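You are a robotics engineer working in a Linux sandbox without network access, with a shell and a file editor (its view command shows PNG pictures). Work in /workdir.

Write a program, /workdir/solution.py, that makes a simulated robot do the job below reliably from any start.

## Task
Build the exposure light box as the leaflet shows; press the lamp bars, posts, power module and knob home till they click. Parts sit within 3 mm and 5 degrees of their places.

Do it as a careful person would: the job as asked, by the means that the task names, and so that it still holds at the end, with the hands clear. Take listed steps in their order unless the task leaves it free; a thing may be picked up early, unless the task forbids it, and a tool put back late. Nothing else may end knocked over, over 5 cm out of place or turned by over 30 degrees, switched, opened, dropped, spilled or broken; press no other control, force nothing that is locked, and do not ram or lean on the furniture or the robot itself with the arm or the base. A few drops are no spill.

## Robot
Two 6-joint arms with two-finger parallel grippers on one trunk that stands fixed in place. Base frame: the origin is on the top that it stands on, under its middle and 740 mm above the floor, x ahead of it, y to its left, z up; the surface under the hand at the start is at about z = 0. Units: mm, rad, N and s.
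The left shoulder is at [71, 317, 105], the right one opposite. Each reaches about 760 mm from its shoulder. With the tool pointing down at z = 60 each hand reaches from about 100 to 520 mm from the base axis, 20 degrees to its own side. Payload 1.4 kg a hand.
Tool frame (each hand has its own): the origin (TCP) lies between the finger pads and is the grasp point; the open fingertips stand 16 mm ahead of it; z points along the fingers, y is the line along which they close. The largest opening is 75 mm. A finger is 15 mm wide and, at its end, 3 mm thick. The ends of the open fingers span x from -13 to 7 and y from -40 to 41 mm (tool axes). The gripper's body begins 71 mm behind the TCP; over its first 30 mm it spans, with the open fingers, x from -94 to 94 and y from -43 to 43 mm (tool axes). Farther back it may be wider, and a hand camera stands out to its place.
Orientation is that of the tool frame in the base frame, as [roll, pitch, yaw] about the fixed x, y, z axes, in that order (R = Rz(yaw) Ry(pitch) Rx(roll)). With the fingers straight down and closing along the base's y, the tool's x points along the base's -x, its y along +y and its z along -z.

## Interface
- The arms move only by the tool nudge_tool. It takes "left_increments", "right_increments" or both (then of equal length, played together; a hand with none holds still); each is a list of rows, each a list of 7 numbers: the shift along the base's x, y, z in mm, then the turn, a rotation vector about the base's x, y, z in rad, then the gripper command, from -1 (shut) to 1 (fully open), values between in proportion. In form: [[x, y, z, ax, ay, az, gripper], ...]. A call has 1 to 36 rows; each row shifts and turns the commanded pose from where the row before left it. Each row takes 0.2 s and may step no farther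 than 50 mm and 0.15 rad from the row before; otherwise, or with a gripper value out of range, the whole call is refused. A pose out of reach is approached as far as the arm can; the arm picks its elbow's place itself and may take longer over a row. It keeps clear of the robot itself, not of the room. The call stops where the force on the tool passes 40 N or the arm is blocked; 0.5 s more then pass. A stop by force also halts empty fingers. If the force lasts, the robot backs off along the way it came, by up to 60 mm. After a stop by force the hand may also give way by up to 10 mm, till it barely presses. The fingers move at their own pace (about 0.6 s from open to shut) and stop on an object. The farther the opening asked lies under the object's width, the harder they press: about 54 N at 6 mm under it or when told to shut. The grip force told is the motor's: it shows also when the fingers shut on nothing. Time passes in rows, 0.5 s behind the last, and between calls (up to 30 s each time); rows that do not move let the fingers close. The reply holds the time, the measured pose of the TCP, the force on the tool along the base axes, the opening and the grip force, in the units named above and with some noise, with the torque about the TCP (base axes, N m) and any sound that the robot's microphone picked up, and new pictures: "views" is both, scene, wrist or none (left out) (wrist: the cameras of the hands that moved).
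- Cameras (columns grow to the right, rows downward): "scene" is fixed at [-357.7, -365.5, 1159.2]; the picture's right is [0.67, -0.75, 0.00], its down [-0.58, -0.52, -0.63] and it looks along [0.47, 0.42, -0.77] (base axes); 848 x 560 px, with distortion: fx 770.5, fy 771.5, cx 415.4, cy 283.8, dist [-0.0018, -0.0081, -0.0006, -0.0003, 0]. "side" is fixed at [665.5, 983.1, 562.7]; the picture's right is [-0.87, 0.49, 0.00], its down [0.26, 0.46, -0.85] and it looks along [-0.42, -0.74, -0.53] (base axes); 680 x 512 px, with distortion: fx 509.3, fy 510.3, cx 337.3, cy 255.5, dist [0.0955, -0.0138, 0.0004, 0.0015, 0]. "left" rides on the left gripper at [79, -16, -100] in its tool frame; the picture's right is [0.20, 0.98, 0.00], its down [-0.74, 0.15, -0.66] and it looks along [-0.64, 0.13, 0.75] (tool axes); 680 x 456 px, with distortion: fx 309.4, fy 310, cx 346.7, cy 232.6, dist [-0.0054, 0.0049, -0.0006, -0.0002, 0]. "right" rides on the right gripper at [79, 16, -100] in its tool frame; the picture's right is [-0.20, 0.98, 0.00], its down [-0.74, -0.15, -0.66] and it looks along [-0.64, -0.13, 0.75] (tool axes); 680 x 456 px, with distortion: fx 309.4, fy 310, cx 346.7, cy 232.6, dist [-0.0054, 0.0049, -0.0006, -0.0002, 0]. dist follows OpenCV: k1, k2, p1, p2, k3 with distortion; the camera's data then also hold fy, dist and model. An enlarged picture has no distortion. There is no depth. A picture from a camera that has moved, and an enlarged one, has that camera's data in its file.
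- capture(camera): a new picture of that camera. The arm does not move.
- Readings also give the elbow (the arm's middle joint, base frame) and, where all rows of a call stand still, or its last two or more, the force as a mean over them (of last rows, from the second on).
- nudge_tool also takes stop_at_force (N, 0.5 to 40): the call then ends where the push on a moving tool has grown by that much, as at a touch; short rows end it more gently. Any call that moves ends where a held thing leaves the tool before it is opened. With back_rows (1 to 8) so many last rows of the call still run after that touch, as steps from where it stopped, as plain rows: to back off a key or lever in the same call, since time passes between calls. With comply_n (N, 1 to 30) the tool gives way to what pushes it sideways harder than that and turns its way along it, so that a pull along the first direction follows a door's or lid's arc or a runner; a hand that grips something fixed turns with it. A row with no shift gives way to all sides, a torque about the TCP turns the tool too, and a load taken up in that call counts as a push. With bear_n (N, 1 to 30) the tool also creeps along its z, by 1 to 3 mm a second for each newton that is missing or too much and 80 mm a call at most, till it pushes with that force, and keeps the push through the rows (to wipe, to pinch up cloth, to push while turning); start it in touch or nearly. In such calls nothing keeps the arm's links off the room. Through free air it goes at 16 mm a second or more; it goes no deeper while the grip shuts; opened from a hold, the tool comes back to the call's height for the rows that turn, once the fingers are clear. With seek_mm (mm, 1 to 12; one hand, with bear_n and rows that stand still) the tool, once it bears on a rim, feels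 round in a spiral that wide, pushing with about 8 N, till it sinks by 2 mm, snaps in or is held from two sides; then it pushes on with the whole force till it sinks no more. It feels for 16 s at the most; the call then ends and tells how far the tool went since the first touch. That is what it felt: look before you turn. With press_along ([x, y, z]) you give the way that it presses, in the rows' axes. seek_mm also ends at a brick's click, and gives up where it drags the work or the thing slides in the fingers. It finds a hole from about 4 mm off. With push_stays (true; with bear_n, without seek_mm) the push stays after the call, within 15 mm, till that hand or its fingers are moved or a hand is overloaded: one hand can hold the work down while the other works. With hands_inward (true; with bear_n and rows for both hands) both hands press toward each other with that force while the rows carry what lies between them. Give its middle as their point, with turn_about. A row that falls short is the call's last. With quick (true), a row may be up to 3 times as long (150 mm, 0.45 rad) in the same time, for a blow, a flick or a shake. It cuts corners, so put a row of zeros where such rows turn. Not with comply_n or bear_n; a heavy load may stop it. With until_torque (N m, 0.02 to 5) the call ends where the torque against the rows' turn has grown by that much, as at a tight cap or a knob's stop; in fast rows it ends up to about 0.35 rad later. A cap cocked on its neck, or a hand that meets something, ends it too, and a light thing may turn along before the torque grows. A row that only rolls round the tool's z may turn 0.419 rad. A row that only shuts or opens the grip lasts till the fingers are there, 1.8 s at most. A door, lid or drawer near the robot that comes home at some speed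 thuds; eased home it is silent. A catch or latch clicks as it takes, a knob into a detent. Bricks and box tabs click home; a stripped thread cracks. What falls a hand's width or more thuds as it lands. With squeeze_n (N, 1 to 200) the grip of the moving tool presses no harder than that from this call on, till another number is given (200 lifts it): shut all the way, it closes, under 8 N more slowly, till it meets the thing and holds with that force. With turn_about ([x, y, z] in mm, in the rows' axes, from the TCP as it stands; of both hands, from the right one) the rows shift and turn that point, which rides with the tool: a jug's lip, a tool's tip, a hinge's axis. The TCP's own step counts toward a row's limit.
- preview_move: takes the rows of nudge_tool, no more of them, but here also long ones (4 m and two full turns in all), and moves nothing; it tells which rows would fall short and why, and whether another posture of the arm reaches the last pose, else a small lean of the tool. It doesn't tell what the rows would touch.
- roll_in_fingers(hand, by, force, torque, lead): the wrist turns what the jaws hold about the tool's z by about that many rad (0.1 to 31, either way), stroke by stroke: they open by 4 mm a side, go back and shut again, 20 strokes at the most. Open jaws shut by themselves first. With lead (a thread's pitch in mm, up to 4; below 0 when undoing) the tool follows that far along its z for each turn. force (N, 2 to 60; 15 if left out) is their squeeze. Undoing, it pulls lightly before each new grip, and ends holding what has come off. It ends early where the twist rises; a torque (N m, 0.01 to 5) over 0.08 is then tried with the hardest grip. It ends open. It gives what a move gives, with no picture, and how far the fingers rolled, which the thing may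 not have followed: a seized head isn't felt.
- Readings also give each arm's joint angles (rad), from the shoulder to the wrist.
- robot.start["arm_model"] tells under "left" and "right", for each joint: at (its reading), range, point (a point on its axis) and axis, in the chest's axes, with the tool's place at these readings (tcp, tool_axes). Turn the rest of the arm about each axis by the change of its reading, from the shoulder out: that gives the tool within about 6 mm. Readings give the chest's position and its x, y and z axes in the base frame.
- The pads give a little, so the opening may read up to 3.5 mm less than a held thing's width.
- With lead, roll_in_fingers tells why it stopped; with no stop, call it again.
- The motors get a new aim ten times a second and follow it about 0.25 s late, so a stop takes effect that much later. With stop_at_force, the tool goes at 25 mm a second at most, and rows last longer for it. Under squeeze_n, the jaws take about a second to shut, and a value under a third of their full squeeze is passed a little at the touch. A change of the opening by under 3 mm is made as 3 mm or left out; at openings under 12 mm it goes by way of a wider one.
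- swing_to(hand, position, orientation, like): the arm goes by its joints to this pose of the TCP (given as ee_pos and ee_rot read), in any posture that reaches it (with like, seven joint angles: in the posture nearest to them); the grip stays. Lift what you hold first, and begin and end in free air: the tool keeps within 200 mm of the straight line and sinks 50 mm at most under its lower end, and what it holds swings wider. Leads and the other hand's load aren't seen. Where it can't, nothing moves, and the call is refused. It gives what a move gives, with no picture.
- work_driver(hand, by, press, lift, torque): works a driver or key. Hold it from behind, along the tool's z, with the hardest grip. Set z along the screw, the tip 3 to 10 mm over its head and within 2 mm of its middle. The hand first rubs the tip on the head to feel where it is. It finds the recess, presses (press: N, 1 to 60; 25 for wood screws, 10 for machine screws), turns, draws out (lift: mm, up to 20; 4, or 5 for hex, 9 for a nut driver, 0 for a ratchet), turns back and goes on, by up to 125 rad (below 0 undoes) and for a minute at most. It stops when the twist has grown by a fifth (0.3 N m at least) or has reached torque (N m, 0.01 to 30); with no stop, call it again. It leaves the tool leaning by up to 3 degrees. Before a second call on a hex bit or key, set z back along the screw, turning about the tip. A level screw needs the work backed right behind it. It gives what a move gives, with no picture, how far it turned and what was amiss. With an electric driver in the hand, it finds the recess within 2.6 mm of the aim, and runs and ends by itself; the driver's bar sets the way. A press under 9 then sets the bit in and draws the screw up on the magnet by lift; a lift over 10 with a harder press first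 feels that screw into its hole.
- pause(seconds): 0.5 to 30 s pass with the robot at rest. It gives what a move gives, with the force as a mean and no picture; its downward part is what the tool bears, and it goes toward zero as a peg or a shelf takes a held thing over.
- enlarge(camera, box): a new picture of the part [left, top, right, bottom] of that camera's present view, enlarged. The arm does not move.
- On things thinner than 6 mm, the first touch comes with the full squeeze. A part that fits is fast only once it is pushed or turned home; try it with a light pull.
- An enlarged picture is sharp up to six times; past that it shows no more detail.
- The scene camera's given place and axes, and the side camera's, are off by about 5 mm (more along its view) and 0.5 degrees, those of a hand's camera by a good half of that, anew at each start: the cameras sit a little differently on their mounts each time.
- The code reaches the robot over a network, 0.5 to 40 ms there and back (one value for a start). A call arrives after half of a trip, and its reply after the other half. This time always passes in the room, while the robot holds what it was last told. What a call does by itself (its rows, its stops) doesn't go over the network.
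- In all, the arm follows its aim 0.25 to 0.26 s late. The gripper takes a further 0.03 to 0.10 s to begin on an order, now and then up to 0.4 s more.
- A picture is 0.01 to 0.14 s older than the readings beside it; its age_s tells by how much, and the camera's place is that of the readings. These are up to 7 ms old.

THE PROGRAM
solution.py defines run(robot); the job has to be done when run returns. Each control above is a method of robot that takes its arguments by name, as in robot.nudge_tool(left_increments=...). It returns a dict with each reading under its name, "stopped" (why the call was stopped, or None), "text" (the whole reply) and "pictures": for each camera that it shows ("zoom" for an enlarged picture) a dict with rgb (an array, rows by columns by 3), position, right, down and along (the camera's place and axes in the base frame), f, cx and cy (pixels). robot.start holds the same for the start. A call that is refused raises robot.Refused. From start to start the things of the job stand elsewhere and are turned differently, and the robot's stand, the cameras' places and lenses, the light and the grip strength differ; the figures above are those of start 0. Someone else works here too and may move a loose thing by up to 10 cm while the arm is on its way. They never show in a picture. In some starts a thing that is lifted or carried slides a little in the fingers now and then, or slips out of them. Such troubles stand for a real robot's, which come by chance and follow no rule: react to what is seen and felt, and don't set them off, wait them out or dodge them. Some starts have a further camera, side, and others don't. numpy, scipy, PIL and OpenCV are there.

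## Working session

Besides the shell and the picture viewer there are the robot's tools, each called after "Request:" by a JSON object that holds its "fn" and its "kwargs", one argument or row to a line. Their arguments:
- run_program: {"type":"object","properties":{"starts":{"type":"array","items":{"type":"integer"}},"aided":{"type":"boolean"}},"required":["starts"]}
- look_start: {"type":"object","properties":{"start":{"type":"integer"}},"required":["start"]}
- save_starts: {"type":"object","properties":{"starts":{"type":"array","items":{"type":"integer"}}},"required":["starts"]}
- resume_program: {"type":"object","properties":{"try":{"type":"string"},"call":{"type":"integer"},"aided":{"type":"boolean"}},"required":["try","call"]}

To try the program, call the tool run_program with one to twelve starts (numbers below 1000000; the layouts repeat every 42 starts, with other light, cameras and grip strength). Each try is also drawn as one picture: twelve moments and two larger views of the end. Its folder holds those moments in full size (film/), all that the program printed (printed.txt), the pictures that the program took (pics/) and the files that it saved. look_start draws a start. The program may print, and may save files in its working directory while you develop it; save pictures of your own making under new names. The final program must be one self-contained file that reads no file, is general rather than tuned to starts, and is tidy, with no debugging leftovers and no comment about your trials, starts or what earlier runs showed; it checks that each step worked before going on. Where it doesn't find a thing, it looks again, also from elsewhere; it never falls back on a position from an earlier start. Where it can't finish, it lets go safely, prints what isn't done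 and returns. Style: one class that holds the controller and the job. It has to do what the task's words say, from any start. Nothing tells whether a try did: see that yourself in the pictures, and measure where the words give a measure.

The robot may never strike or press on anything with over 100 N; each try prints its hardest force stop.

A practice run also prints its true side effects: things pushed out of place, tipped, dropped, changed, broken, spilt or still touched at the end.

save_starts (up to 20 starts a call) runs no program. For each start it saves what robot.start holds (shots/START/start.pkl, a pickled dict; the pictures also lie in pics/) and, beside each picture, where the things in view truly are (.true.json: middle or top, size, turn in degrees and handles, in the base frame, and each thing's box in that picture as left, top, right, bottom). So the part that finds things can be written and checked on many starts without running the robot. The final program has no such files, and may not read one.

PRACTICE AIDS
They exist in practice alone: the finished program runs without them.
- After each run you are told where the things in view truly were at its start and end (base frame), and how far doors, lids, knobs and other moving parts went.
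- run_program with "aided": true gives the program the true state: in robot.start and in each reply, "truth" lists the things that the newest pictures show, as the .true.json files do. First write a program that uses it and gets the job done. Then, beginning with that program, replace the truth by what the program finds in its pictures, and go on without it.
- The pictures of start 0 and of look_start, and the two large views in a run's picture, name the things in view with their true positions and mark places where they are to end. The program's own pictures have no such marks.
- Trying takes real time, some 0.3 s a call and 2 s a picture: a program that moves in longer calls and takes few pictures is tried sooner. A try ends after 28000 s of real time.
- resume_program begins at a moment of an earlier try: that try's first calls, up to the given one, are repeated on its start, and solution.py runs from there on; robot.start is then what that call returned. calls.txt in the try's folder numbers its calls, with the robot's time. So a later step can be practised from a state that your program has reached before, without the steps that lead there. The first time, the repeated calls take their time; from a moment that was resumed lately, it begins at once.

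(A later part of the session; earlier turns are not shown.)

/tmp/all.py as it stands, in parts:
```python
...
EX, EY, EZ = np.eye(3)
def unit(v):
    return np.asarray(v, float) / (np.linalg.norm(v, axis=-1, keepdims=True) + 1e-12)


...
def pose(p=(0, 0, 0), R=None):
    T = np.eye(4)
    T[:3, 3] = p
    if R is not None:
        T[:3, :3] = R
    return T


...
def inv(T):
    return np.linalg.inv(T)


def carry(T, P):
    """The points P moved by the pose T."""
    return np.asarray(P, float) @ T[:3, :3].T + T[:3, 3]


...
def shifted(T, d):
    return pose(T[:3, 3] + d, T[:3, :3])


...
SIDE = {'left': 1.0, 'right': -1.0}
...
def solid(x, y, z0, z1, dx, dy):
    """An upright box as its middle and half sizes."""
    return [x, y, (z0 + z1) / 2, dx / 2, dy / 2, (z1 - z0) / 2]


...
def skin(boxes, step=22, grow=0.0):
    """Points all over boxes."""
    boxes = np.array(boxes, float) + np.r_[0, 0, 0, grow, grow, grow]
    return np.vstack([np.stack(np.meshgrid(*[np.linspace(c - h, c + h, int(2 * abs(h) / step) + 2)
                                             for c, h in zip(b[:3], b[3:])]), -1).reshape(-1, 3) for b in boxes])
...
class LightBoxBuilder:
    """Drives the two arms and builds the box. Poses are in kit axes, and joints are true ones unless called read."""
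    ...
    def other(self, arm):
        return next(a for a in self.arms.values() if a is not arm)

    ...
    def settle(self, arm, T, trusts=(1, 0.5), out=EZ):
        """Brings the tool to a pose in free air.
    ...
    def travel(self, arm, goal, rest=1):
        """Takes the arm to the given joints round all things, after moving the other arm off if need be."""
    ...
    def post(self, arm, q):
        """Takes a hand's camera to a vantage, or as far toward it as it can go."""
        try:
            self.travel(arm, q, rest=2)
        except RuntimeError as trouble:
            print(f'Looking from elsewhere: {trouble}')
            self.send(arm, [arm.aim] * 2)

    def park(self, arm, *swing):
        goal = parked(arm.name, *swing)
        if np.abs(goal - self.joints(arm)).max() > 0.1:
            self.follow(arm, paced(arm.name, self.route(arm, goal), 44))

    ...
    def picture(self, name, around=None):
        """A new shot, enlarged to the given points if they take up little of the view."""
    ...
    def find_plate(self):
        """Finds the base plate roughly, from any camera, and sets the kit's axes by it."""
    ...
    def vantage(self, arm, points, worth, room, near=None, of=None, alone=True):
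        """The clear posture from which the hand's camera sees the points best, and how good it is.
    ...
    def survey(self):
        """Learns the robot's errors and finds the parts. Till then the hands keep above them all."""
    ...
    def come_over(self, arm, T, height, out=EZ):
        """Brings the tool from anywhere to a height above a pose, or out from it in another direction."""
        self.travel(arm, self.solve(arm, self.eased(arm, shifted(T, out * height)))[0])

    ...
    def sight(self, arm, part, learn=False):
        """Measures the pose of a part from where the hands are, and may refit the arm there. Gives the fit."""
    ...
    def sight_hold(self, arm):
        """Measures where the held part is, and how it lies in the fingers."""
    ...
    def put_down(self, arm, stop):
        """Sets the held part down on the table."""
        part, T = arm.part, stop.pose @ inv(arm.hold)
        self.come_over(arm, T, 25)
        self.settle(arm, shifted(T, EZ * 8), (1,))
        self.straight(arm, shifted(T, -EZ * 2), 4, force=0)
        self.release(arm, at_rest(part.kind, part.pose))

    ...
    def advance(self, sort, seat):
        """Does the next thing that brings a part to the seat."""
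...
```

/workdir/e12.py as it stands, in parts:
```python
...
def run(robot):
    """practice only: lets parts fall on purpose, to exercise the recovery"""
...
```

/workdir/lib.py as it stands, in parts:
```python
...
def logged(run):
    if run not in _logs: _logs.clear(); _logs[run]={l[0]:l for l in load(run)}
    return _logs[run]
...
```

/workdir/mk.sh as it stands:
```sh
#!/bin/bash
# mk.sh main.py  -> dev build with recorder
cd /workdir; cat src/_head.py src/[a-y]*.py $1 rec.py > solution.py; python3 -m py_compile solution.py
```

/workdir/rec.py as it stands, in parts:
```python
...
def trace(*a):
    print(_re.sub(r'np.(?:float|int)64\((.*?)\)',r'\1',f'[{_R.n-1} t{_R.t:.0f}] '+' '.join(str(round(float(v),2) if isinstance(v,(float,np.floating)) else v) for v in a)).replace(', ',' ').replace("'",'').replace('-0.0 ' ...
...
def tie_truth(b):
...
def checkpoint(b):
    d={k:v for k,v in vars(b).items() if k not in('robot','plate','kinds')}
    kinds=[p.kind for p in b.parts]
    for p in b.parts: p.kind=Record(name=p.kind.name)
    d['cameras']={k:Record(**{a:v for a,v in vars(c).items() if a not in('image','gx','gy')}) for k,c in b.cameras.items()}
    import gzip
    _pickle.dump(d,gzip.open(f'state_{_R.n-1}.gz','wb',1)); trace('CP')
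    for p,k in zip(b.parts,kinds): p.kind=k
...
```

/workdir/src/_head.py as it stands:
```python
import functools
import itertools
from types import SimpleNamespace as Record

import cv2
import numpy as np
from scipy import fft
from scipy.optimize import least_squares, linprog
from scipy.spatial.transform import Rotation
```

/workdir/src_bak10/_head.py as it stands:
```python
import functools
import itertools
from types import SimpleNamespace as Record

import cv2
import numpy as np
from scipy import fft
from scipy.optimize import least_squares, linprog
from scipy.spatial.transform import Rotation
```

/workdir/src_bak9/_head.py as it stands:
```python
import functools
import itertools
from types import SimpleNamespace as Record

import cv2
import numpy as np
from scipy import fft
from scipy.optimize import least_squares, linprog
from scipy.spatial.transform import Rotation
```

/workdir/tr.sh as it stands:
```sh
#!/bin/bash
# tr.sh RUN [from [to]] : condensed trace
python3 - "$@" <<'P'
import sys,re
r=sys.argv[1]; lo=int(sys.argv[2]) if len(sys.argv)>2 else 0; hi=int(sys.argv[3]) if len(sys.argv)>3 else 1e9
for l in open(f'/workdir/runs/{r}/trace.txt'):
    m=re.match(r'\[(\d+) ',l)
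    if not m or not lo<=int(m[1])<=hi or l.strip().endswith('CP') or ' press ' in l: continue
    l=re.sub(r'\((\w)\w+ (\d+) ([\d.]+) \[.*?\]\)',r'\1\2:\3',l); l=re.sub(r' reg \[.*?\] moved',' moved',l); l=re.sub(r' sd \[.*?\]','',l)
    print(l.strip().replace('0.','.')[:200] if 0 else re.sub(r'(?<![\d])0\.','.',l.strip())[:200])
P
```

```bash
cd /workdir && cat rec.py lib.py tq.sh e12.py; for d in runs/02[1-7]_*; do echo "$d slips=$(grep -c 'left the tool' $d/printed.txt) mishaps=$(grep -c Mishap $d/printed.txt) $(tail -1 $d/printed.txt | cut -c1-60) t=$(tail -1 $d/calls.txt | cut -c1-40)"; done; df -h /workdir | tail -1; du -sh runs; nproc; free -g
```

```text
# ---- development recorder
import pickle as _pickle, time as _time, traceback as _tb
_R=None
np.set_printoptions(precision=2,suppress=True,linewidth=220)
_tf=open('trace.txt','w')
import re as _re
def trace(*a):
    print(_re.sub(r'np.(?:float|int)64\((.*?)\)',r'\1',f'[{_R.n-1} t{_R.t:.0f}] '+' '.join(str(round(float(v),2) if isinstance(v,(float,np.floating)) else v) for v in a)).replace(', ',' ').replace("'",'').replace('-0.0 ','0 ').replace(' 0.0 ',' 0 '),file=_tf,flush=True)
class _Rec:
    def __init__(s, robot):
        s.r=robot; s.start=robot.start; s.Refused=robot.Refused; s.n=0; s.t=0; s.truth=None; s.seen={}; s.f=open('log.pkl','wb'); s.put('start',{},robot.start,0)
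    def put(s,name,kw,r,dt):
        if isinstance(r,dict):
            s.t=r.get('t',s.t); s.truth=r.get('truth') or s.truth; s.last=r; s.seen.update({(t['name'],*t['centre']):t for t in s.truth or []})
            r=dict(r); r['pictures']={k:dict(p,rgb=cv2.imencode('.jpg',np.ascontiguousarray(p['rgb'][...,::-1]),[1,97,cv2.IMWRITE_JPEG_SAMPLING_FACTOR,cv2.IMWRITE_JPEG_SAMPLING_FACTOR_444])[1]) for k,p in (r.get('pictures') or {}).items()}
        _pickle.dump((s.n,name,kw,r,dt),s.f); s.f.flush(); s.n+=1
    def __getattr__(s,name):
        def call(**kw):
            t=_time.time(); r=getattr(s.r,name)(**kw); s.put(name,kw,r,_time.time()-t); return r
        return call
_run=run
def run(robot):
    global _R
    _R=_Rec(robot); _run(_R)

def told(d): return (np.asarray(d)*[1,1,1,57.3,57.3,57.3]).round(1).tolist()
def off(b,sort,T):
    """estimate minus truth (middle xyz, yaw), and true tilt"""
    th=[t for t in (_R.truth or []) if t['name']==sort.name]
    if not th or not hasattr(b,'K'): return ''
    mid=sort.middle.copy(); mid[2]=th[0]['size'][2]/2; c=carry(T,mid)
    t=min(th,key=lambda t:np.linalg.norm(c-carry(b.K,t['centre']))); n=360/len(sort.turns)
    return (c-carry(b.K,t['centre'])).round(1).tolist(), round(float((np.degrees(heading(T)-heading(b.K))-t['yaw']+n/2)%n-n/2),1), t['tilt']
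def tie_truth(b):
    A=[];B=[]
    for t in _R.seen.values():
        c=carry(b.arms['left'].stand,t['centre']); P=[carry(p.pose,p.kind.middle) for p in b.parts if p.kind.name==t['name'] and p.pose is not None]
        p=min(P,key=lambda p:np.linalg.norm(p-c)) if P else c+99
        if np.linalg.norm(p-c)<26: A.append(t['centre'][0]+1j*t['centre'][1]); B.append(p[0]+1j*p[1])
    if len(A)>3:
        A,B=np.array(A),np.array(B); w=np.ones(len(A))
        for _ in range(8):
            a,c=np.average(A,weights=w),np.average(B,weights=w); y=np.angle((w*(B-c)*(A-a).conj()).sum()); o=c-a*np.exp(1j*y); w=1/(1+abs(A*np.exp(1j*y)+o-B)**2)
        b.K=flat(o.real,o.imag,0,y)
def checkpoint(b):
    d={k:v for k,v in vars(b).items() if k not in('robot','plate','kinds')}
    kinds=[p.kind for p in b.parts]
    for p in b.parts: p.kind=Record(name=p.kind.name)
    d['cameras']={k:Record(**{a:v for a,v in vars(c).items() if a not in('image','gx','gy')}) for k,c in b.cameras.items()}
    import gzip
    _pickle.dump(d,gzip.open(f'state_{_R.n-1}.gz','wb',1)); trace('CP')
    for p,k in zip(b.parts,kinds): p.kind=k
def restore(robot,run,n):
    import gzip
    b=LightBoxBuilder.__new__(LightBoxBuilder); vars(b).update(_pickle.load(gzip.open(f'/workdir/runs/{run}/state_{n}.gz'))); b.robot=robot; _R.n=n+1
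    b.plate,b.kinds=plate_shape(),kit_kinds()
    for p in b.parts: p.kind=next(k for k in b.kinds if k.name==p.kind.name)
    if 'sightings' in vars(b):
        for a in b.arms.values():
            own=[s for s in b.sightings if s.arm is a]; a.sightings=own[:-1]; read,a.read=a.read,own[-1].read; a.error=np.zeros(24)
            b.refit(a,own[-1].eye,np.zeros((6,6)),np.zeros(3)); a.read=read
        del b.sightings
    vars(b).setdefault('in_work',None)
    for a in b.arms.values():
        vars(a).setdefault('setbacks',[]); vars(a).setdefault('astray',False)
        if a.part and not hasattr(a,'grasp'): a.grasp=inv(a.hold)
        if a.part and not hasattr(a,'lie'): a.lie=a.hold; a.pinch=carry(inv(a.hold),PAD)*(1,0,1)
    for p in b.parts:
        vars(p).setdefault('last',None); vars(p).setdefault('studied',False)
        if p.seat is not None and p.kind.clicks: p.pose[2,3]=p.seat[2,3]=p.kind.seats[0][2,3]
    return b
import glob
_src=''.join(open(f).read() for f in ['/workdir/src/_head.py']+sorted(glob.glob('/workdir/src/[a-y]*.py')))
open('/tmp/all.py','w').write(_src); exec(compile(_src,'/tmp/all.py','exec'))
np.set_printoptions(precision=2,suppress=True,linewidth=170)
import pickle, json, os
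def load(run):
    d=f'/workdir/runs/{run}' if os.path.isdir(f'/workdir/runs/{run}') else sorted(glob.glob(f'/workdir/runs/{run}*'))[-1]
    out=[]
    with open(d+'/log.pkl','rb') as f:
        while True:
            try: out.append(pickle.load(f))
            except Exception: break
    return out
def dec(p):
    return dict(p,rgb=np.ascontiguousarray(cv2.imdecode(p['rgb'],1)[...,::-1])) if p['rgb'].ndim<3 else p
def overlay(shot, items, scale=2, crop=None):
    im=np.clip(shot.image[...,::-1],0,255).astype(np.uint8).copy()
    im[shot.hidden>0]=(im[shot.hidden>0]*0.75+np.array([50,0,0])).astype(np.uint8)
    im=cv2.resize(im,None,fx=scale,fy=scale,interpolation=cv2.INTER_CUBIC)
    for k,(form,idx,T) in enumerate(items):
        if len(idx)<2: continue
        uv,n=drawn(shot,form,idx,T); t,_,q,_=match_edges(shot,form,idx,T,1.7)
        for p,tt,qq in zip(uv,t,q):
            c=(0,255,0) if qq>0.15 and np.linalg.norm(p-tt)<1.2 else (0,0,255)
            cv2.circle(im,tuple(int(round(v)) for v in ((p+.5)*scale-.5)*8),8,c,-1,cv2.LINE_AA,3)
    if crop is not None: im=im[int(crop[1]*scale):int(crop[3]*scale),int(crop[0]*scale):int(crop[2]*scale)]
    return im
def readT(r,h): return pose(r[h+'_ee_pos'],Rotation.from_euler('xyz',r[h+'_ee_rot']).as_matrix())
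from mont import mont
def bundle(builder, p0, items, iters=4, reach=3, fixed=(), quiet=False):
    """items: list of [shot, T_cam_obj, bodies(in object frame)]"""
    p=dict(p0); names=[k for k in p if k not in fixed]
    for it in range(iters):
        form=builder(**p); dforms=[builder(**{**p,k:p[k]+1e-4}) for k in names]
        H=np.eye(len(names))*1e-2; g=np.zeros(len(names))
        for item in items:
            shot,T,bodies=item; shot.pose=inv(T); idx=showing(shot,form,np.eye(4),bodies)
            if len(idx)<10: continue
            x,_,s=fit_edges([(shot,form,idx,lambda x:nudged(T,x))],[10]*3+[.02]*3,(reach,reach)); T=item[1]=nudged(T,x)
            t,n,q,room=match_edges(shot,form,idx,T,reach)
            f=lambda F,TT:((project(shot,carry(TT,F.points[idx]))-t)*n).sum(1)
            r=f(form,T); w=q*room/(1+(r/(reach/2))**2)**2
            A=np.stack([(f(F,T)-r)/1e-4 for F in dforms],1); B=np.stack([(f(form,nudged(T,d))-r)/1e-4 for d in np.eye(6)*1e-4],1)
            A=A-B@np.linalg.solve(B.T@(B*w[:,None])+1e-6*np.eye(6),B.T@(A*w[:,None]))
            H+=A.T@(A*w[:,None]); g+=A.T@(w*r)
        d=-np.linalg.solve(H,g); sd=np.sqrt(np.diag(inv(H)))
        for k,dd in zip(names,d): p[k]+=dd
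    if not quiet: print({k:f'{p[k]:.2f}+-{s:.2f}' for k,s in zip(names,sd)})
    return p
def true_kit(things):
    P=np.array([t['centre'][:2] for t in things if t['name']=='corner post']); Wl=np.array([t['centre'][:2] for t in things if 'wall' in t['name']])
    a,b=np.array([394.5,-94]),np.array([-289.5,-160]); d=P.mean(0)-Wl.mean(0)
    yaw=np.arctan2(d[1],d[0])-np.arctan2(*(a-b)[::-1]); o=(P.mean(0)+Wl.mean(0))/2-rot(EZ*yaw)[:2,:2]@((a+b)/2)
    return flat(*o,0,yaw)
def shots(s):
    return pickle.load(open(f'/workdir/shots/{s}/start.pkl','rb')), json.load(open(f'/workdir/shots/{s}/pics/000_scene.true.json'))['things']
import re
def trace(*a): print(re.sub(r'np.(?:float|int)64\((.*?)\)',r'\1',' '.join(str(round(float(v),2) if isinstance(v,(float,np.floating)) else v) for v in a)).replace(', ',' ').replace("'",'').replace('-0.0 ','0 ').replace(' 0.0 ',' 0 '))
def builder(start):
    return LightBoxBuilder(Record(start=start))
def fat(d):
    s=Record(**d); s.image=cv2.imdecode(d['image'],-1).astype(np.float32)/200; s.hidden=cv2.imdecode(d['hidden'],-1)
    s.doubt=HAND_DOUBT if s.name in SIDE else FIXED_DOUBT
    s.gx=cv2.Sobel(s.image,cv2.CV_32F,1,0,scale=0.125); s.gy=cv2.Sobel(s.image,cv2.CV_32F,0,1,scale=0.125); return s
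def survey(s,run='011'):
    S=pickle.load(open(f'/workdir/runs/{run}_start{s}/survey.pkl','rb')); return S,[fat(d) for d in S['shots']]
def all_things(s):
    out={}
    for f in glob.glob(f'/workdir/shots/{s}/pics/*.true.json'):
        for t in json.load(open(f))['things']: out[(t['name'],*t['centre'])]=t
    return list(out.values())
def truth_pose(t,sort,K):
    R=rot(EZ*(np.radians(t['yaw'])+heading(K)))@(rot(EX*np.pi/2) if 45<t['tilt']<135 else np.eye(3))
    mid=sort.middle.copy(); mid[2]=t['size'][2]/2
    T=pose(carry(K,t['centre'])-R@mid,R)
    return laid(sort,T) if 2<t['tilt']<45 else T
def sym_gap(k,A,B):
    d=carry(B,k.middle)-carry(A,k.middle); a=min((motion(A@t,B)[3:] for t in k.turns),key=np.linalg.norm); return np.r_[d,np.degrees(a)].round(1)
def crop_overlay(shot,form,T,bodies=(),size=480,pad=12,dots=True):
    C=inv(shot.pose)@T; uv=project(shot,carry(C,form.points)); c=(uv.min(0)+uv.max(0))/2; h=np.ptp(uv,axis=0).max()/2+pad
    h=min(h,340); k=size/(2*h)
    M=np.array([[k,0,-(c[0]-h)*k],[0,k,-(c[1]-h)*k]])
    src=np.clip((np.clip(shot.image[...,::-1],0,255)/255)**0.75*255,0,255).astype(np.uint8)
    im=cv2.warpAffine(src,M,(size,size),flags=cv2.INTER_CUBIC)
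    idx=showing(shot,form,T,bodies)
    if len(idx)>1 and dots:
        p,n=drawn(shot,form,idx,C); sl=max(1.2,0.4*fineness(shot,T[:3,3])); t,q,_=match_edges(shot,form,idx,C,sl+.5)
        for a,tt,qq in zip(p,t,q):
            cv2.circle(im,tuple(int(round(v)) for v in (M@np.r_[a,1])*8),8,(0,255,0) if qq>0.12 and abs(tt)<sl else (0,0,255),-1,cv2.LINE_AA,3)
    return im
def grid(ims,cols,out='m1.png'):
    ims=list(ims); ims+=[ims[0]*0]*(-len(ims)%cols); cv2.imwrite('/workdir/'+out,np.vstack([np.hstack(ims[i:i+cols]) for i in range(0,len(ims),cols)]))
def surveyed(s,run='011'):
    S,sh=survey(s,run); st,_=shots(s); b=builder(st); b.stand=S['stand']
    for k,a in S['arms'].items(): vars(b.arms[k]).update(a)
    b.fixtures=[(np.eye(4), np.array([box])) for box in (TABLE, MAT, BACK_WALL, PLATE)] + [LEAFLET]
    return b,sh
def ideal(s):
    st,_=shots(s); th=all_things(s); b=builder(st); b.stand=K=inv(true_kit(th)); kinds={k.name:k for k in b.kinds}
    for a in b.arms.values(): a.stand=K; a.read=parked(a.name)
    b.fixtures=[(np.eye(4), np.array([box])) for box in (TABLE, MAT, BACK_WALL, PLATE)] + [LEAFLET]
    for (f,boxes,m),at in zip(kit_racks(b.kinds),((-289.5,-160,9),(394.5,-94,9))): b.fixtures.append((pose(at),boxes))
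    for t in th: next(p for p in b.parts if p.kind.name==t['name'] and p.pose is None).pose=truth_pose(t,kinds[t['name']],K)
    return b

_logs={}; _pickle=pickle
def logged(run):
    if run not in _logs: _logs.clear(); _logs[run]={l[0]:l for l in load(run)}
    return _logs[run]
def kit_from_seats(b,L):
    A=[];B=[]
    for t in {(t['name'],*t['centre']):t for n in sorted(L)[-150:] for t in L[n][3].get('truth') or []}.values():
        k=next(k for k in b.kinds if k.name==t['name']); c=carry(b.K,t['centre'])
        for s in k.seats:
            if k.clicks and np.linalg.norm(carry(s,k.middle)-c)<3.5: A.append(t['centre'][0]+1j*t['centre'][1]); B.append(s[0,3]+1j*s[1,3])
    if len(A)<5: return b.K
    A,B=np.array(A),np.array(B); y=np.angle(((B-B.mean())*(A-A.mean()).conj()).sum()); o=B.mean()-A.mean()*np.exp(1j*y); return flat(o.real,o.imag,0,y)
_rec=open('/workdir/rec.py').read(); exec(_rec[_rec.index('def told'):]); _R=Record(n=0,truth=None)
def replay(run,n):
    """builder as at picture call n (state from the checkpoint before); pictures come from the log"""
    L=logged(run); c=max(k for k in (int(f.split('_')[-1][:-3]) for f in glob.glob(f'/workdir/runs/{run}/state_*.gz')) if k<n)
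    while L[n][1]!='nudge_tool': n-=1
    pics={}; m=n+1
    while m in L and L[m][1]!='nudge_tool': pics[L[m][2]['camera']]=dec(list(L[m][3]['pictures'].values())[0]); m+=1
    get=lambda camera,box=None: dict(pictures={'zoom':pics[camera],camera:pics[camera]})
    b=restore(Record(enlarge=get,capture=get,nudge_tool=lambda **k:L[n][3]),run,c); b.absorb(L[n][3]); _R.truth=[t for k in range(n,m) for t in L[k][3].get('truth') or []]
    if hasattr(b,'K'): b.K=kit_from_seats(b,L)
    b.pictures=lambda names,points,margin:b.__dict__.__setitem__('shots',[b.register(b.picture(k,points),points.mean(0)) for k in pics]) or b.shots
    return b
def before(run,n): return max(k for k in (int(f.split('_')[-1][:-3]) for f in glob.glob(f'/workdir/runs/{run}/state_*.gz')) if k<n)
def cmds(run,h,lo,hi):
    L=logged(run); cp=before(run,lo); b=restore(None,run,cp); arm=b.arms[h]; T=tool_pose(h,arm.aim); trace(run,'made up',made_up(arm.error),'bias',arm.bias)
    for n in range(cp+1,hi+1):
        rows=L[n][2].get(h+'_increments')
        if rows:
            for r in rows: T=turned(T,np.array(r[:6]),T[:3,3])
            b.absorb(L[n][3]); f=lambda q:(q*1000).round().astype(int).tolist()
            if n>=lo: trace(n,len(rows),'cmd',f(solve_arm(h,T)[0]),'read',f(arm.read),'true',f(b.joints(arm)),'cmd-read',told(motion(arm.read_pose,T)),arm.force)
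            if L[n][3]['stopped'] or any('out of reach' in k for k in L[n][3]): T=arm.read_pose
def shots_between(run,lo,hi,cp):
    L=logged(run); cur={}; get=lambda camera,box=None: dict(pictures={'zoom':cur['p'],camera:cur['p']})
    b=restore(Record(enlarge=get,capture=get),run,cp); out=[]; m=lo
    while L[m][1]!='nudge_tool': m-=1
    for n in range(m,hi+1):
        if L[n][1]=='nudge_tool': b.absorb(L[n][3])
        elif n>=lo and L[n][2]['camera'] in b.cameras: cur['p']=dec(list(L[n][3]['pictures'].values())[0]); out.append(b.picture(L[n][2]['camera'])); out[-1].n=n
    _R.truth=list({(t['name'],*t['centre']):t for n in range(lo,hi+1) for t in L[n][3].get('truth') or []}.values())
    return b,out
#!/bin/bash
# tq.sh RUN [from [to]] : short trace
./tr.sh "$@" | grep -vE "^\[[0-9]+ t[0-9]+\] (sight|scan|left|right|scene|side|at grasp|lowered)" | sed -E 's/ t[0-9]+\]/]/; s/np.int64//g; s/\.0\b//g' | cut -c1-${W:-175}


DROPS={'lamp bar':2,'power module':1,'timer knob':1,'corner post':2,'long wall':1}
STEPS=11
def run(robot):
    """practice only: lets parts fall on purpose, to exercise the recovery"""
    B=LightBoxBuilder; b=B(robot); rng=np.random.default_rng(int(abs(robot.start['left_ee_pos'][0]*10+robot.start['pictures']['scene']['f']*100)))
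    left=dict(DROPS); follow=B.follow; hit=[]
    def fol(b,arm,path,rest=1,force=None,trust=1.0):
        p=arm.part; who=__import__('sys')._getframe(1).f_code.co_name
        if p and who=='travel' and left.get(p.kind.name) and not any(p is h for h in hit) and arm.source.pose[2,2]>.8:
            left[p.kind.name]-=1; hit.append(p); k=int(rng.uniform(0.1,0.8)*min(len(path),14))+1
            follow(b,arm,path[:k],0,0); arm.grip=float(min(1,2*(arm.width+10)/75-1)); follow(b,arm,path[k-1:k+2],1,0); b.fingers(arm,0,5)
            trace('DROP',p.kind.name,p.pose[:3,3].round()); raise RuntimeError('dropped')
        return follow(b,arm,path,rest,force,trust)
    B.follow=fol
    b.persist(2,b.find_plate); b.persist(3,b.survey); tie_truth(b)
    for sort,seat in [(sort, seat) for sort in b.kinds for seat in sort.seats][:STEPS]:
        if not b.persist(5,b.fill,sort,seat):
            trace('GIVE UP',sort.name); print('gave up',sort.name); b.persist(2,b.withdraw)
            gone=next((p for p in b.parts if p.kind is sort and p.seat is None and (p.pose is None or p is b.in_work)),None)
            b.parts=[p for p in b.parts if p is not gone]
        for arm in b.arms.values(): arm.setbacks.clear()
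runs/021_start0 slips=0 mishaps=0 RuntimeError: a lamp bar could not be fitted t=360 514.5 s nudge_tool
runs/021_start1 slips=0 mishaps=0 Trying again: the left arm was stopped: row 15 (row 15: join t=930 1204.8 s nudge_tool
runs/021_start14 slips=0 mishaps=0 Trying again: the left arm was stopped: row 17 (row 17: the  t=965 1209.2 s nudge_tool
runs/021_start2 slips=0 mishaps=0 RuntimeError: a lamp bar could not be fitted t=287 434.7 s nudge_tool
runs/022_start0 slips=0 mishaps=0  t=204 296.7 s nudge_tool
runs/023_start0 slips=0 mishaps=4 The light box is built. t=1011 1601.0 s nudge_tool
runs/023_start10 slips=0 mishaps=2 The light box is built. t=1073 1707.4 s nudge_tool
runs/023_start11 slips=0 mishaps=6 Not fitted: glass top, pressure lid t=969 1450.9 s nudge_tool
runs/023_start12 slips=0 mishaps=0 The light box is built. t=970 1495.8 s nudge_tool
runs/023_start13 slips=0 mishaps=1 The light box is built. t=990 1532.4 s nudge_tool
runs/023_start15 slips=0 mishaps=0  t=
runs/023_start2 slips=0 mishaps=0  t=
runs/023_start4 slips=0 mishaps=0  t=47 96.4 s capture
runs/023_start6 slips=0 mishaps=0  t=49 116.5 s capture
runs/023_start7 slips=0 mishaps=0  t=
runs/023_start8 slips=0 mishaps=0  t=57 141.3 s capture
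runs/023_start9 slips=0 mishaps=0  t=
runs/024_start11 slips=1 mishaps=0 RuntimeError: the left arm was stopped: stopped in row 4 (le t=884 1320.9 s nudge_tool
runs/025_start44 slips=0 mishaps=6 Not fitted: lamp bar, power module, timer knob, corner post, t=918 1366.0 s nudge_tool
runs/025_start46 slips=4 mishaps=10 Not fitted: power module, timer knob, corner post, corner po t=1193 1707.1 s nudge_tool
runs/025_start53 slips=0 mishaps=0 The light box is built. t=1098 1407.6 s nudge_tool
runs/025_start59 slips=1 mishaps=1 The light box is built. t=1043 1254.2 s nudge_tool
runs/025_start64 slips=0 mishaps=0 The light box is built. t=996 1291.1 s nudge_tool
runs/025_start70 slips=0 mishaps=7 Not fitted: lamp bar, power module, timer knob, corner post, t=400 660.4 s nudge_tool
runs/026_start44 slips=0 mishaps=9 Not fitted: long wall, long wall, short wall, short wall, gl t=1213 1957.8 s nudge_tool
runs/026_start46 slips=1 mishaps=6 Not fitted: corner post, corner post, corner post, corner po t=697 1262.7 s nudge_tool
runs/026_start50 slips=0 mishaps=0 The light box is built. t=1040 1289.1 s nudge_tool
runs/026_start51 slips=0 mishaps=9 The light box is built. t=1226 1656.5 s nudge_tool
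runs/026_start58 slips=0 mishaps=6 The light box is built. t=1134 1621.2 s nudge_tool
runs/026_start70 slips=1 mishaps=2 The light box is built. t=1152 1585.2 s nudge_tool
runs/027_start48 slips=0 mishaps=1 The light box is built. t=929 1280.8 s nudge_tool
runs/027_start49 slips=1 mishaps=1  t=928 1203.2 s enlarge
runs/027_start57 slips=0 mishaps=0 The light box is built. t=950 1165.3 s nudge_tool
runs/027_start60 slips=0 mishaps=0 The light box is built. t=978 1178.5 s nudge_tool
runs/027_start61 slips=0 mishaps=1 The light box is built. t=915 1246.4 s nudge_tool
runs/027_start62 slips=0 mishaps=0 The light box is built. t=978 1243.6 s nudge_tool
/dev/vda        252G   12G   70G  15% /
9.9G	runs
2
               total        used        free      shared  buff/cache   available
Mem:               3           0           2           0           0           3
Swap:              0           0           0tail: cannot open 'runs/023_start15/calls.txt' for reading: No such file or directory
tail: cannot open 'runs/023_start2/calls.txt' for reading: No such file or directory
tail: cannot open 'runs/023_start7/calls.txt' for reading: No such file or directory
tail: cannot open 'runs/023_start9/calls.txt' for reading: No such file or directory
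```

```bash
cd /workdir && cat pv.py; for s in 56 65 63 66 70; do echo == $s; ./tq.sh 028_start$s | grep -A8 'DROP long wall' | cut -c1-150; done
```

```text
# pv.py RUN cols width call call ... : montage of the pictures of these calls
import sys
from lib import *
L={l[0]:l for l in load(sys.argv[1])}; ims=[]; w=int(sys.argv[3])
for a in sys.argv[4:]:
    lo,hi=(a.split('-')*2)[:2]
    for n in range(int(lo),int(hi)+1):
        for k,p in L[n][3]['pictures'].items():
            im=cv2.resize(dec(p)['rgb'][...,::-1],(w,w*2//3),interpolation=cv2.INTER_AREA); im=((im/255.)**0.7*255).astype(np.uint8)
            cv2.putText(im,f"{n} {L[n][2].get('camera')}",(4,16),0,.55,(0,255,255),1); ims.append(im)
grid(ims,int(sys.argv[2]))
== 56
[1048] DROP long wall [-270.  -39.  117.]
[1048] travel: dropped
[1048] MISHAP RuntimeError(dropped)
[1060] make out long wall 4 [(.43 -7 [-268 -231 41]) (.49 0 [-268 -232 39]) (.43 -6 [-288 -231 42]) (.81 84 [-279 -35 27]) (.72 47 [-279 -38 29]) (.81
[1069] make out long wall 4 [(.72 114 [-279 -35 27]) (.69 104 [-278 -36 29]) (.65 82 [-277 -37 31]) (.48 -6 [-260 -53 53]) (.44 -33 [-245 -33 33]) (.3
[1069] study [133 98] .75 .96 [l305:.68 s161:.77 l284:.96 l236:.55] [ . -1. -.] true ([-.7 2.4 .1] .3 90)
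[1069] plan air long wall 15.15 left [([ -4 30] [ 1 ]) ([48 0 41] [-.9 0 -.5])] [0 0 0] [-.33 -.37  .7   .74 -.3  -1.66]
[1072] inspect long wall [77] .82 .83 [s161:.75 l270:.87] moved [-.2 0  .1 .1 -] true ([-.9 2.4 .1] .3 90)
[1072] plan air long wall 15.23 left [([ -4 30] [ 1 ]) ([48 0 41] [-.9 0 -.5])] [0 0 0] [-.22  .44 -.02  .75 -.75 -1.12]
== 65
[1007] DROP long wall [-336. -143.  277.]
[1007] travel: dropped
[1007] MISHAP RuntimeError(dropped)
[1020] make out long wall 5 [(.76 52 [-349 -145 29]) (.76 52 [-349 -145 29]) (.76 52 [-349 -145 29]) (.45 -8 [-318 -146 43]) (.33 -38 [-418 -91 20]) (
[1030] make out long wall 5 [(.31 -13 [-491 -100 37]) (.19 -29 [-489 -102 36]) (.77 82 [-349 -147 29]) (.67 54 [-350 -146 29]) (.7 65 [-350 -145 30]) 
[1030] study [82 55] .77 .98 [l160:.75 s139:.8 l119:.64 l130:.89] [-.16  .99  .04] true ([-1.1 -.2 .2] -.2 90)
[1030] plan air long wall 25.34 left [([48 4 30] [0 -1 ]) ([-72 0 51] [.8 0 -.6])] [.   .   .15] [-.54  .66 -.42  .76 -.78 -.79]
[1034] inspect long wall [64] .78 .98 [s144:.81 l198:.8 s73:.67] moved [.9 -.3 -.3 -.1 -.1 .1] true ([-.2 -.5 -.1] -.2 90)
[1034] plan air long wall 25.33 left [([48 4 30] [0 -1 ]) ([-72 0 41] [.8 0 -.6])] [.   .   .15] [-.3   .02  .42  .92 -.77 -1.09]
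== 63
[1046] DROP long wall [-217.  -11.  257.]
[1046] travel: dropped
[1046] MISHAP RuntimeError(dropped)
[1059] make out long wall 4 [(.68 39 [-217 -75 31]) (.51 2 [-215 -74 30]) (.68 40 [-217 -75 31]) (.37 -23 [-148 -41 27]) (.27 -51 [-243 -72 33]) (.22 
[1068] make out long wall 4 [(.34 -53 [-144 -34 20]) (.34 -47 [-147 -36 21]) (.31 -61 [-145 -32 22]) (.81 109 [-218 -76 31]) (.69 56 [-216 -78 31]) (.
[1068] study [109 95] .81 .96 [s175:.86 l172:.83 l153:.73 l138:.82] [ .04  1.   -.01] true ([.8 .1 .5] -.4 90)
[1068] plan air long wall 18.07 left [([24 4 30] [0 -1 ]) ([48 0 41] [-.9 0 -.5])] [.   .   .15] [-.67  .6  -.22  .66 -.9  -1.79]
[1071] inspect long wall [50] .78 .91 [s190:.89 l140:.62] moved [.1 .2 -.2 -.1 -.1 ] true ([1 .3 .3] -.4 90)
[1071] plan air long wall 18.22 left [([24 4 30] [0 -1 ]) ([48 0 41] [-.9 0 -.5])] [.   .   .15] [-.65  .72 -.43  .86 -1.03 -1.71]
== 66
[999] DROP long wall [-214.  -11.  184.]
[999] travel: dropped
[999] MISHAP RuntimeError(dropped)
[1013] make out long wall 5 [(.53 7 [-415 -19 42]) (.52 4 [-415 -19 40]) (.26 -37 [-93 -163 43]) (.84 77 [-234 70 27]) (.84 77 [-234 70 27]) (.84 102 
[1023] make out long wall 5 [(.68 39 [-145 12 21]) (.58 25 [-148 13 22]) (.67 37 [-147 10 21]) (.66 59 [-234 70 27]) (.57 35 [-218 65 29]) (.6 39 [-22
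[1023] study [59 82] .67 .87 [s279:.88 s118:.73 r263:.53 r238:.54] [-.   -1.   -.04] true ([.2 -.1 -.1] 0 90)
[1023] plan air long wall 19.39 left [([ -4 30] [-.5 .9 ]) ([-48 0 41] [ 0 -1])] [0 0 0] [-1.19 -.49  .82  .74  .31  1.47]
[1023] travel: no clear way for the left arm
[1028] inspect long wall [52] .73 .73 [s118:.83 s142:.85 l142:.54] moved [.2 -.2 -.5 -.8 .4 .1] true ([.4 -.3 -.2] .1 90)
== 70
[1169] DROP long wall [-91.  59. 150.]
[1169] travel: dropped
[1169] MISHAP RuntimeError(dropped)
[1181] make out long wall 5 [(.33 -29 [-235 -101 36]) (.3 -47 [-220 -101 36]) (.36 -28 [-145 18 25]) (.77 81 [-157 -15 37]) (.78 82 [-157 -15 37]) (.6
[1191] make out long wall 5 [(.83 131 [-157 -15 37]) (.71 81 [-160 -15 33]) (.68 69 [-159 -17 35]) (.6 32 [-197 -36 29]) (.52 9 [-120 7 37]) (.4 -38 [
[1191] study [131 187] .84 .99 [s289:.88 s230:.86 l258:.88 l224:.73] [-.09 -.97  .23] true ([132 96.5 -4.6] 29.3 0)
[1191] plan long wall 16.26 [(left [-171 12 29] 76 1.4 [.2 0 -.3]) (left [ 80 93] 31 27.3 3.6)]
[1195] inspect long wall [99] .84 .94 [s264:.86 l242:.83 s25:.75] moved [ .1 0 0  -] true ([132 96.6 -4.7] 29.3 0)
[1195] plan long wall 16.32 [(left [-171 12 29] 76 1.3 [.2 0 -.3]) (left [ 80 93] 31 27.3 3.6)]
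```

```bash
cd /workdir && python3 pv.py 028_start70 2 680 1186-1191 | tail -1; python3 - <<'E'
from lib import *
L=logged('027_start57')
import subprocess
print(subprocess.run("./tq.sh 027_start57 | grep -E 'inspect (short|long) wall|inspect lamp' | cut -c1-90",shell=True,capture_output=True,text=True).stdout)
E
```

```text
[59] inspect lamp bar [133 -3 70 3] .96 .88 [s247:.98 l188:.98 s87:.89] moved [-.1 .1 .2 .
[111] inspect lamp bar [89 17 54 21] .91 .92 [s212:.88 l184:.96] moved [-.5 .2 -.4 -.4 0 -
[160] inspect lamp bar [120 27 76 22] .92 .91 [s228:.88 l179:.97 s114:.91] moved [-.5 .1 -
[212] inspect lamp bar [169 -21 79 18] .93 .85 [s244:.99 s213:.91 l249:.91] moved [-.2 -.2
[573] inspect long wall [93] .95 .91 [l211:.97 s164:.93] moved [.8 .5 -.1 .1 0 -] true ([.
[650] inspect long wall [80] .92 .9 [l203:.94 s144:.89] moved [.4 .5 -.2 .1 .1 ] true ([-.
[704] inspect short wall [64] .93 .98 [l180:.97 s66:.87 s24:.93] moved [1.7 .1 -.1 -.2 -.2
[767] inspect short wall [65] .96 .98 [l180:.96 s75:.98 s2:.64] moved [1.9 .2 -.2 -.2 -.3 
```

View /workdir/m1.png

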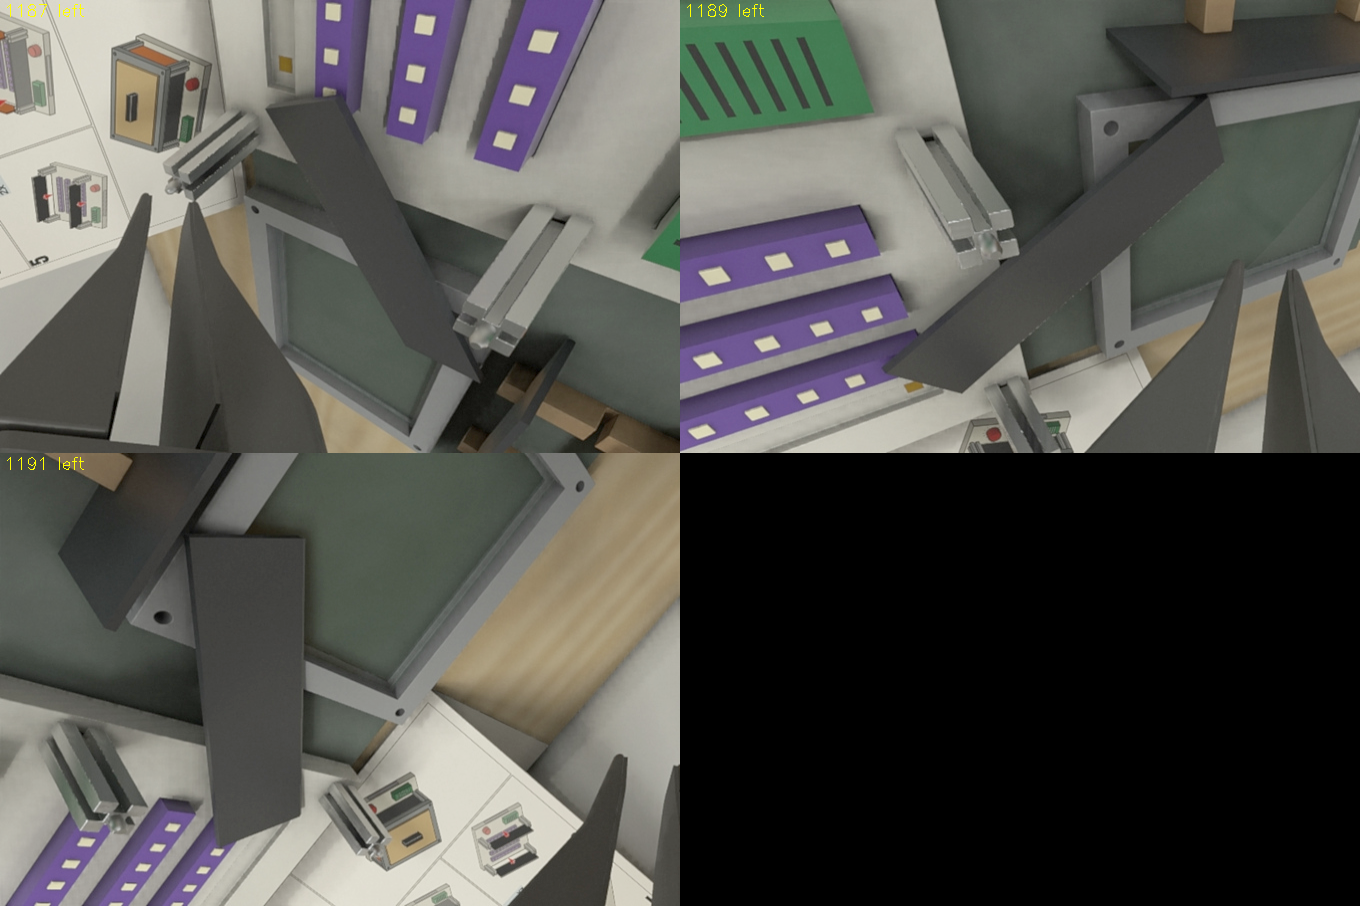

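```bash
cd /workdir && cat > e13.py <<'E'


def run(robot):
    b=LightBoxBuilder(robot); b.find_plate(); b.survey(); tie_truth(b)
    for sort in (b.kinds[4],b.kinds[5],b.kinds[0]):
        for _ in range(4):
            if any(a.part for a in b.arms.values()): break
            b.advance(sort,sort.seats[-1])
        arm=next(a for a in b.arms.values() if a.part); o=b.other(arm); part=arm.part
        b.travel(arm,np.array([-SIDE[arm.name]*0.7,0.1,0.0,0.9,0,0.0]),rest=2); b.sight_hold(arm); checkpoint(b)
        h=sort.skin.max(0)
        for k in range(3):
            lines=[]
            pts=carry(part.pose,skin([solid(h[0]*(1 if k<2 else -1),0,0,h[2],20,20)],999))
            want=part.pose[:3,:3]@unit([(0.2,1,0.0),(-1,.6,0.1),(.6,1,.5)][k]); 
            def worth(q,seen,sight):
                far,line=np.linalg.norm(sight.mean(1),axis=1),unit(sight.mean(1))
                return seen.mean(1)**3*np.exp(3*np.abs(line@want))/np.maximum(far,200)
            b.post(o,b.vantage(o,pts,worth,40,of=part,alone=False)[0])
            for z in (0,h[2])[:1+(h[2]>30)]:
                s=b.picture(o.name,carry(part.pose,skin([solid(h[0]*(1 if k<2 else -1),0,z-10,z+10,20,20)],999)))
                trace('corner',sort.name,k,z,unit(carry(inv(part.pose),s.pose[:3,3])-(h[0]*(1 if k<2 else -1),0,z)))
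        b.park(o); b.put_down(arm,arm.source) if sort.stands else (b.come_over(arm,arm.source.pose@inv(arm.hold),40),b.settle(arm,shifted(arm.source.pose@inv(arm.hold),EZ*22)),b.put_down(arm,arm.source))
E
./mk.sh e13.py
```

```text
(no output)
```

Request:
{"fn": "run_program", "kwargs": {
  "starts": [57],
  "aided": true
}}

```text
start 57: the program ran to its end; ended at 338 s after 191 calls; force stops 0; side effects: none; picture: runs/029_start57/film.png
truly, at the start (base frame, mm): short wall middle [271.0, 645.0, 41.0], turned -94.0 degrees; short wall middle [304.0, 642.0, 41.0], turned -94.0 degrees; long wall middle [338.0, 640.0, 41.0], turned -94.0 degrees; long wall middle [372.0, 637.0, 41.0], turned -94.0 degrees; glass top middle [490.0, 629.0, 17.0], turned -94.0 degrees; pressure lid middle [468.0, 84.0, 28.0], turned -94.0 degrees; lamp bar middle [181.0, 84.0, 14.0], turned -31.0 degrees; lamp bar middle [198.0, -147.0, 8.0], turned -17.0 degrees; lamp bar middle [322.0, 99.0, 17.0], turned -94.0 degrees; lamp bar middle [361.0, 116.0, 17.0], turned 81.0 degrees; corner post middle [256.0, -41.0, 52.0], turned -94.0 degrees; corner post middle [311.0, -45.0, 52.0], turned -94.0 degrees; corner post middle [366.0, -49.0, 52.0], turned -94.0 degrees; corner post middle [421.0, -53.0, 52.0], turned -94.0 degrees; power module middle [271.0, 409.0, 21.0], turned -94.0 degrees; timer knob middle [262.0, 284.0, 19.0], turned -94.0 degrees
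truly, at the end (base frame, mm): short wall middle [241.0, 643.0, 20.0], turned -96.0 degrees; short wall middle [303.0, 642.0, 41.0], turned -94.0 degrees; long wall middle [335.0, 638.0, 29.0], turned -94.0 degrees; long wall middle [372.0, 637.0, 41.0], turned -94.0 degrees; glass top middle [490.0, 629.0, 17.0], turned -94.0 degrees; pressure lid middle [468.0, 84.0, 28.0], turned -94.0 degrees; lamp bar middle [182.0, 87.0, 14.0], turned -32.0 degrees; lamp bar middle [198.0, -147.0, 8.0], turned -17.0 degrees; lamp bar middle [322.0, 100.0, 17.0], turned -94.0 degrees; lamp bar middle [361.0, 116.0, 17.0], turned 81.0 degrees; corner post middle [256.0, -41.0, 52.0], turned -94.0 degrees; corner post middle [311.0, -45.0, 52.0], turned -94.0 degrees; corner post middle [366.0, -49.0, 52.0], turned -94.0 degrees; corner post middle [421.0, -53.0, 52.0], turned -94.0 degrees; power module middle [271.0, 409.0, 21.0], turned -94.0 degrees; timer knob middle [262.0, 284.0, 19.0], turned -94.0 degrees
```

```bash
cd /workdir && grep corner runs/029_start57/trace.txt | grep -v post; python3 pv.py 029_start57 4 420 $(grep '] corner' runs/029_start57/trace.txt | sed -E 's/\[([0-9]+).*/\1/') | tail -1
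```

```text
[87 t182] corner long wall 0 0 [-0.05 -0.93  0.37]
[88 t182] corner long wall 0 59.0 [-0.05 -0.99  0.09]
[90 t186] corner long wall 1 0 [ 0.77 -0.64 -0.06]
[91 t186] corner long wall 1 59.0 [ 0.73 -0.6  -0.32]
[93 t189] corner long wall 2 0 [ 0.07 -0.96  0.27]
[94 t189] corner long wall 2 59.0 [ 0.07 -0.99  0.08]
[133 t247] corner short wall 0 0 [0.1  0.97 0.2 ]
[134 t247] corner short wall 0 59.0 [ 0.11  0.99 -0.05]
[136 t250] corner short wall 1 0 [-0.72  0.64  0.28]
[137 t250] corner short wall 1 59.0 [-0.75  0.66  0.05]
[139 t257] corner short wall 2 0 [0.32 0.66 0.67]
[140 t257] corner short wall 2 59.0 [0.38 0.78 0.49]
[179 t312] corner lamp bar 0 0 [-0.29 -0.96  0.02]
[181 t315] corner lamp bar 1 0 [ 0.56 -0.82 -0.12]
[183 t320] corner lamp bar 2 0 [ 0.04 -1.   -0.03]
```

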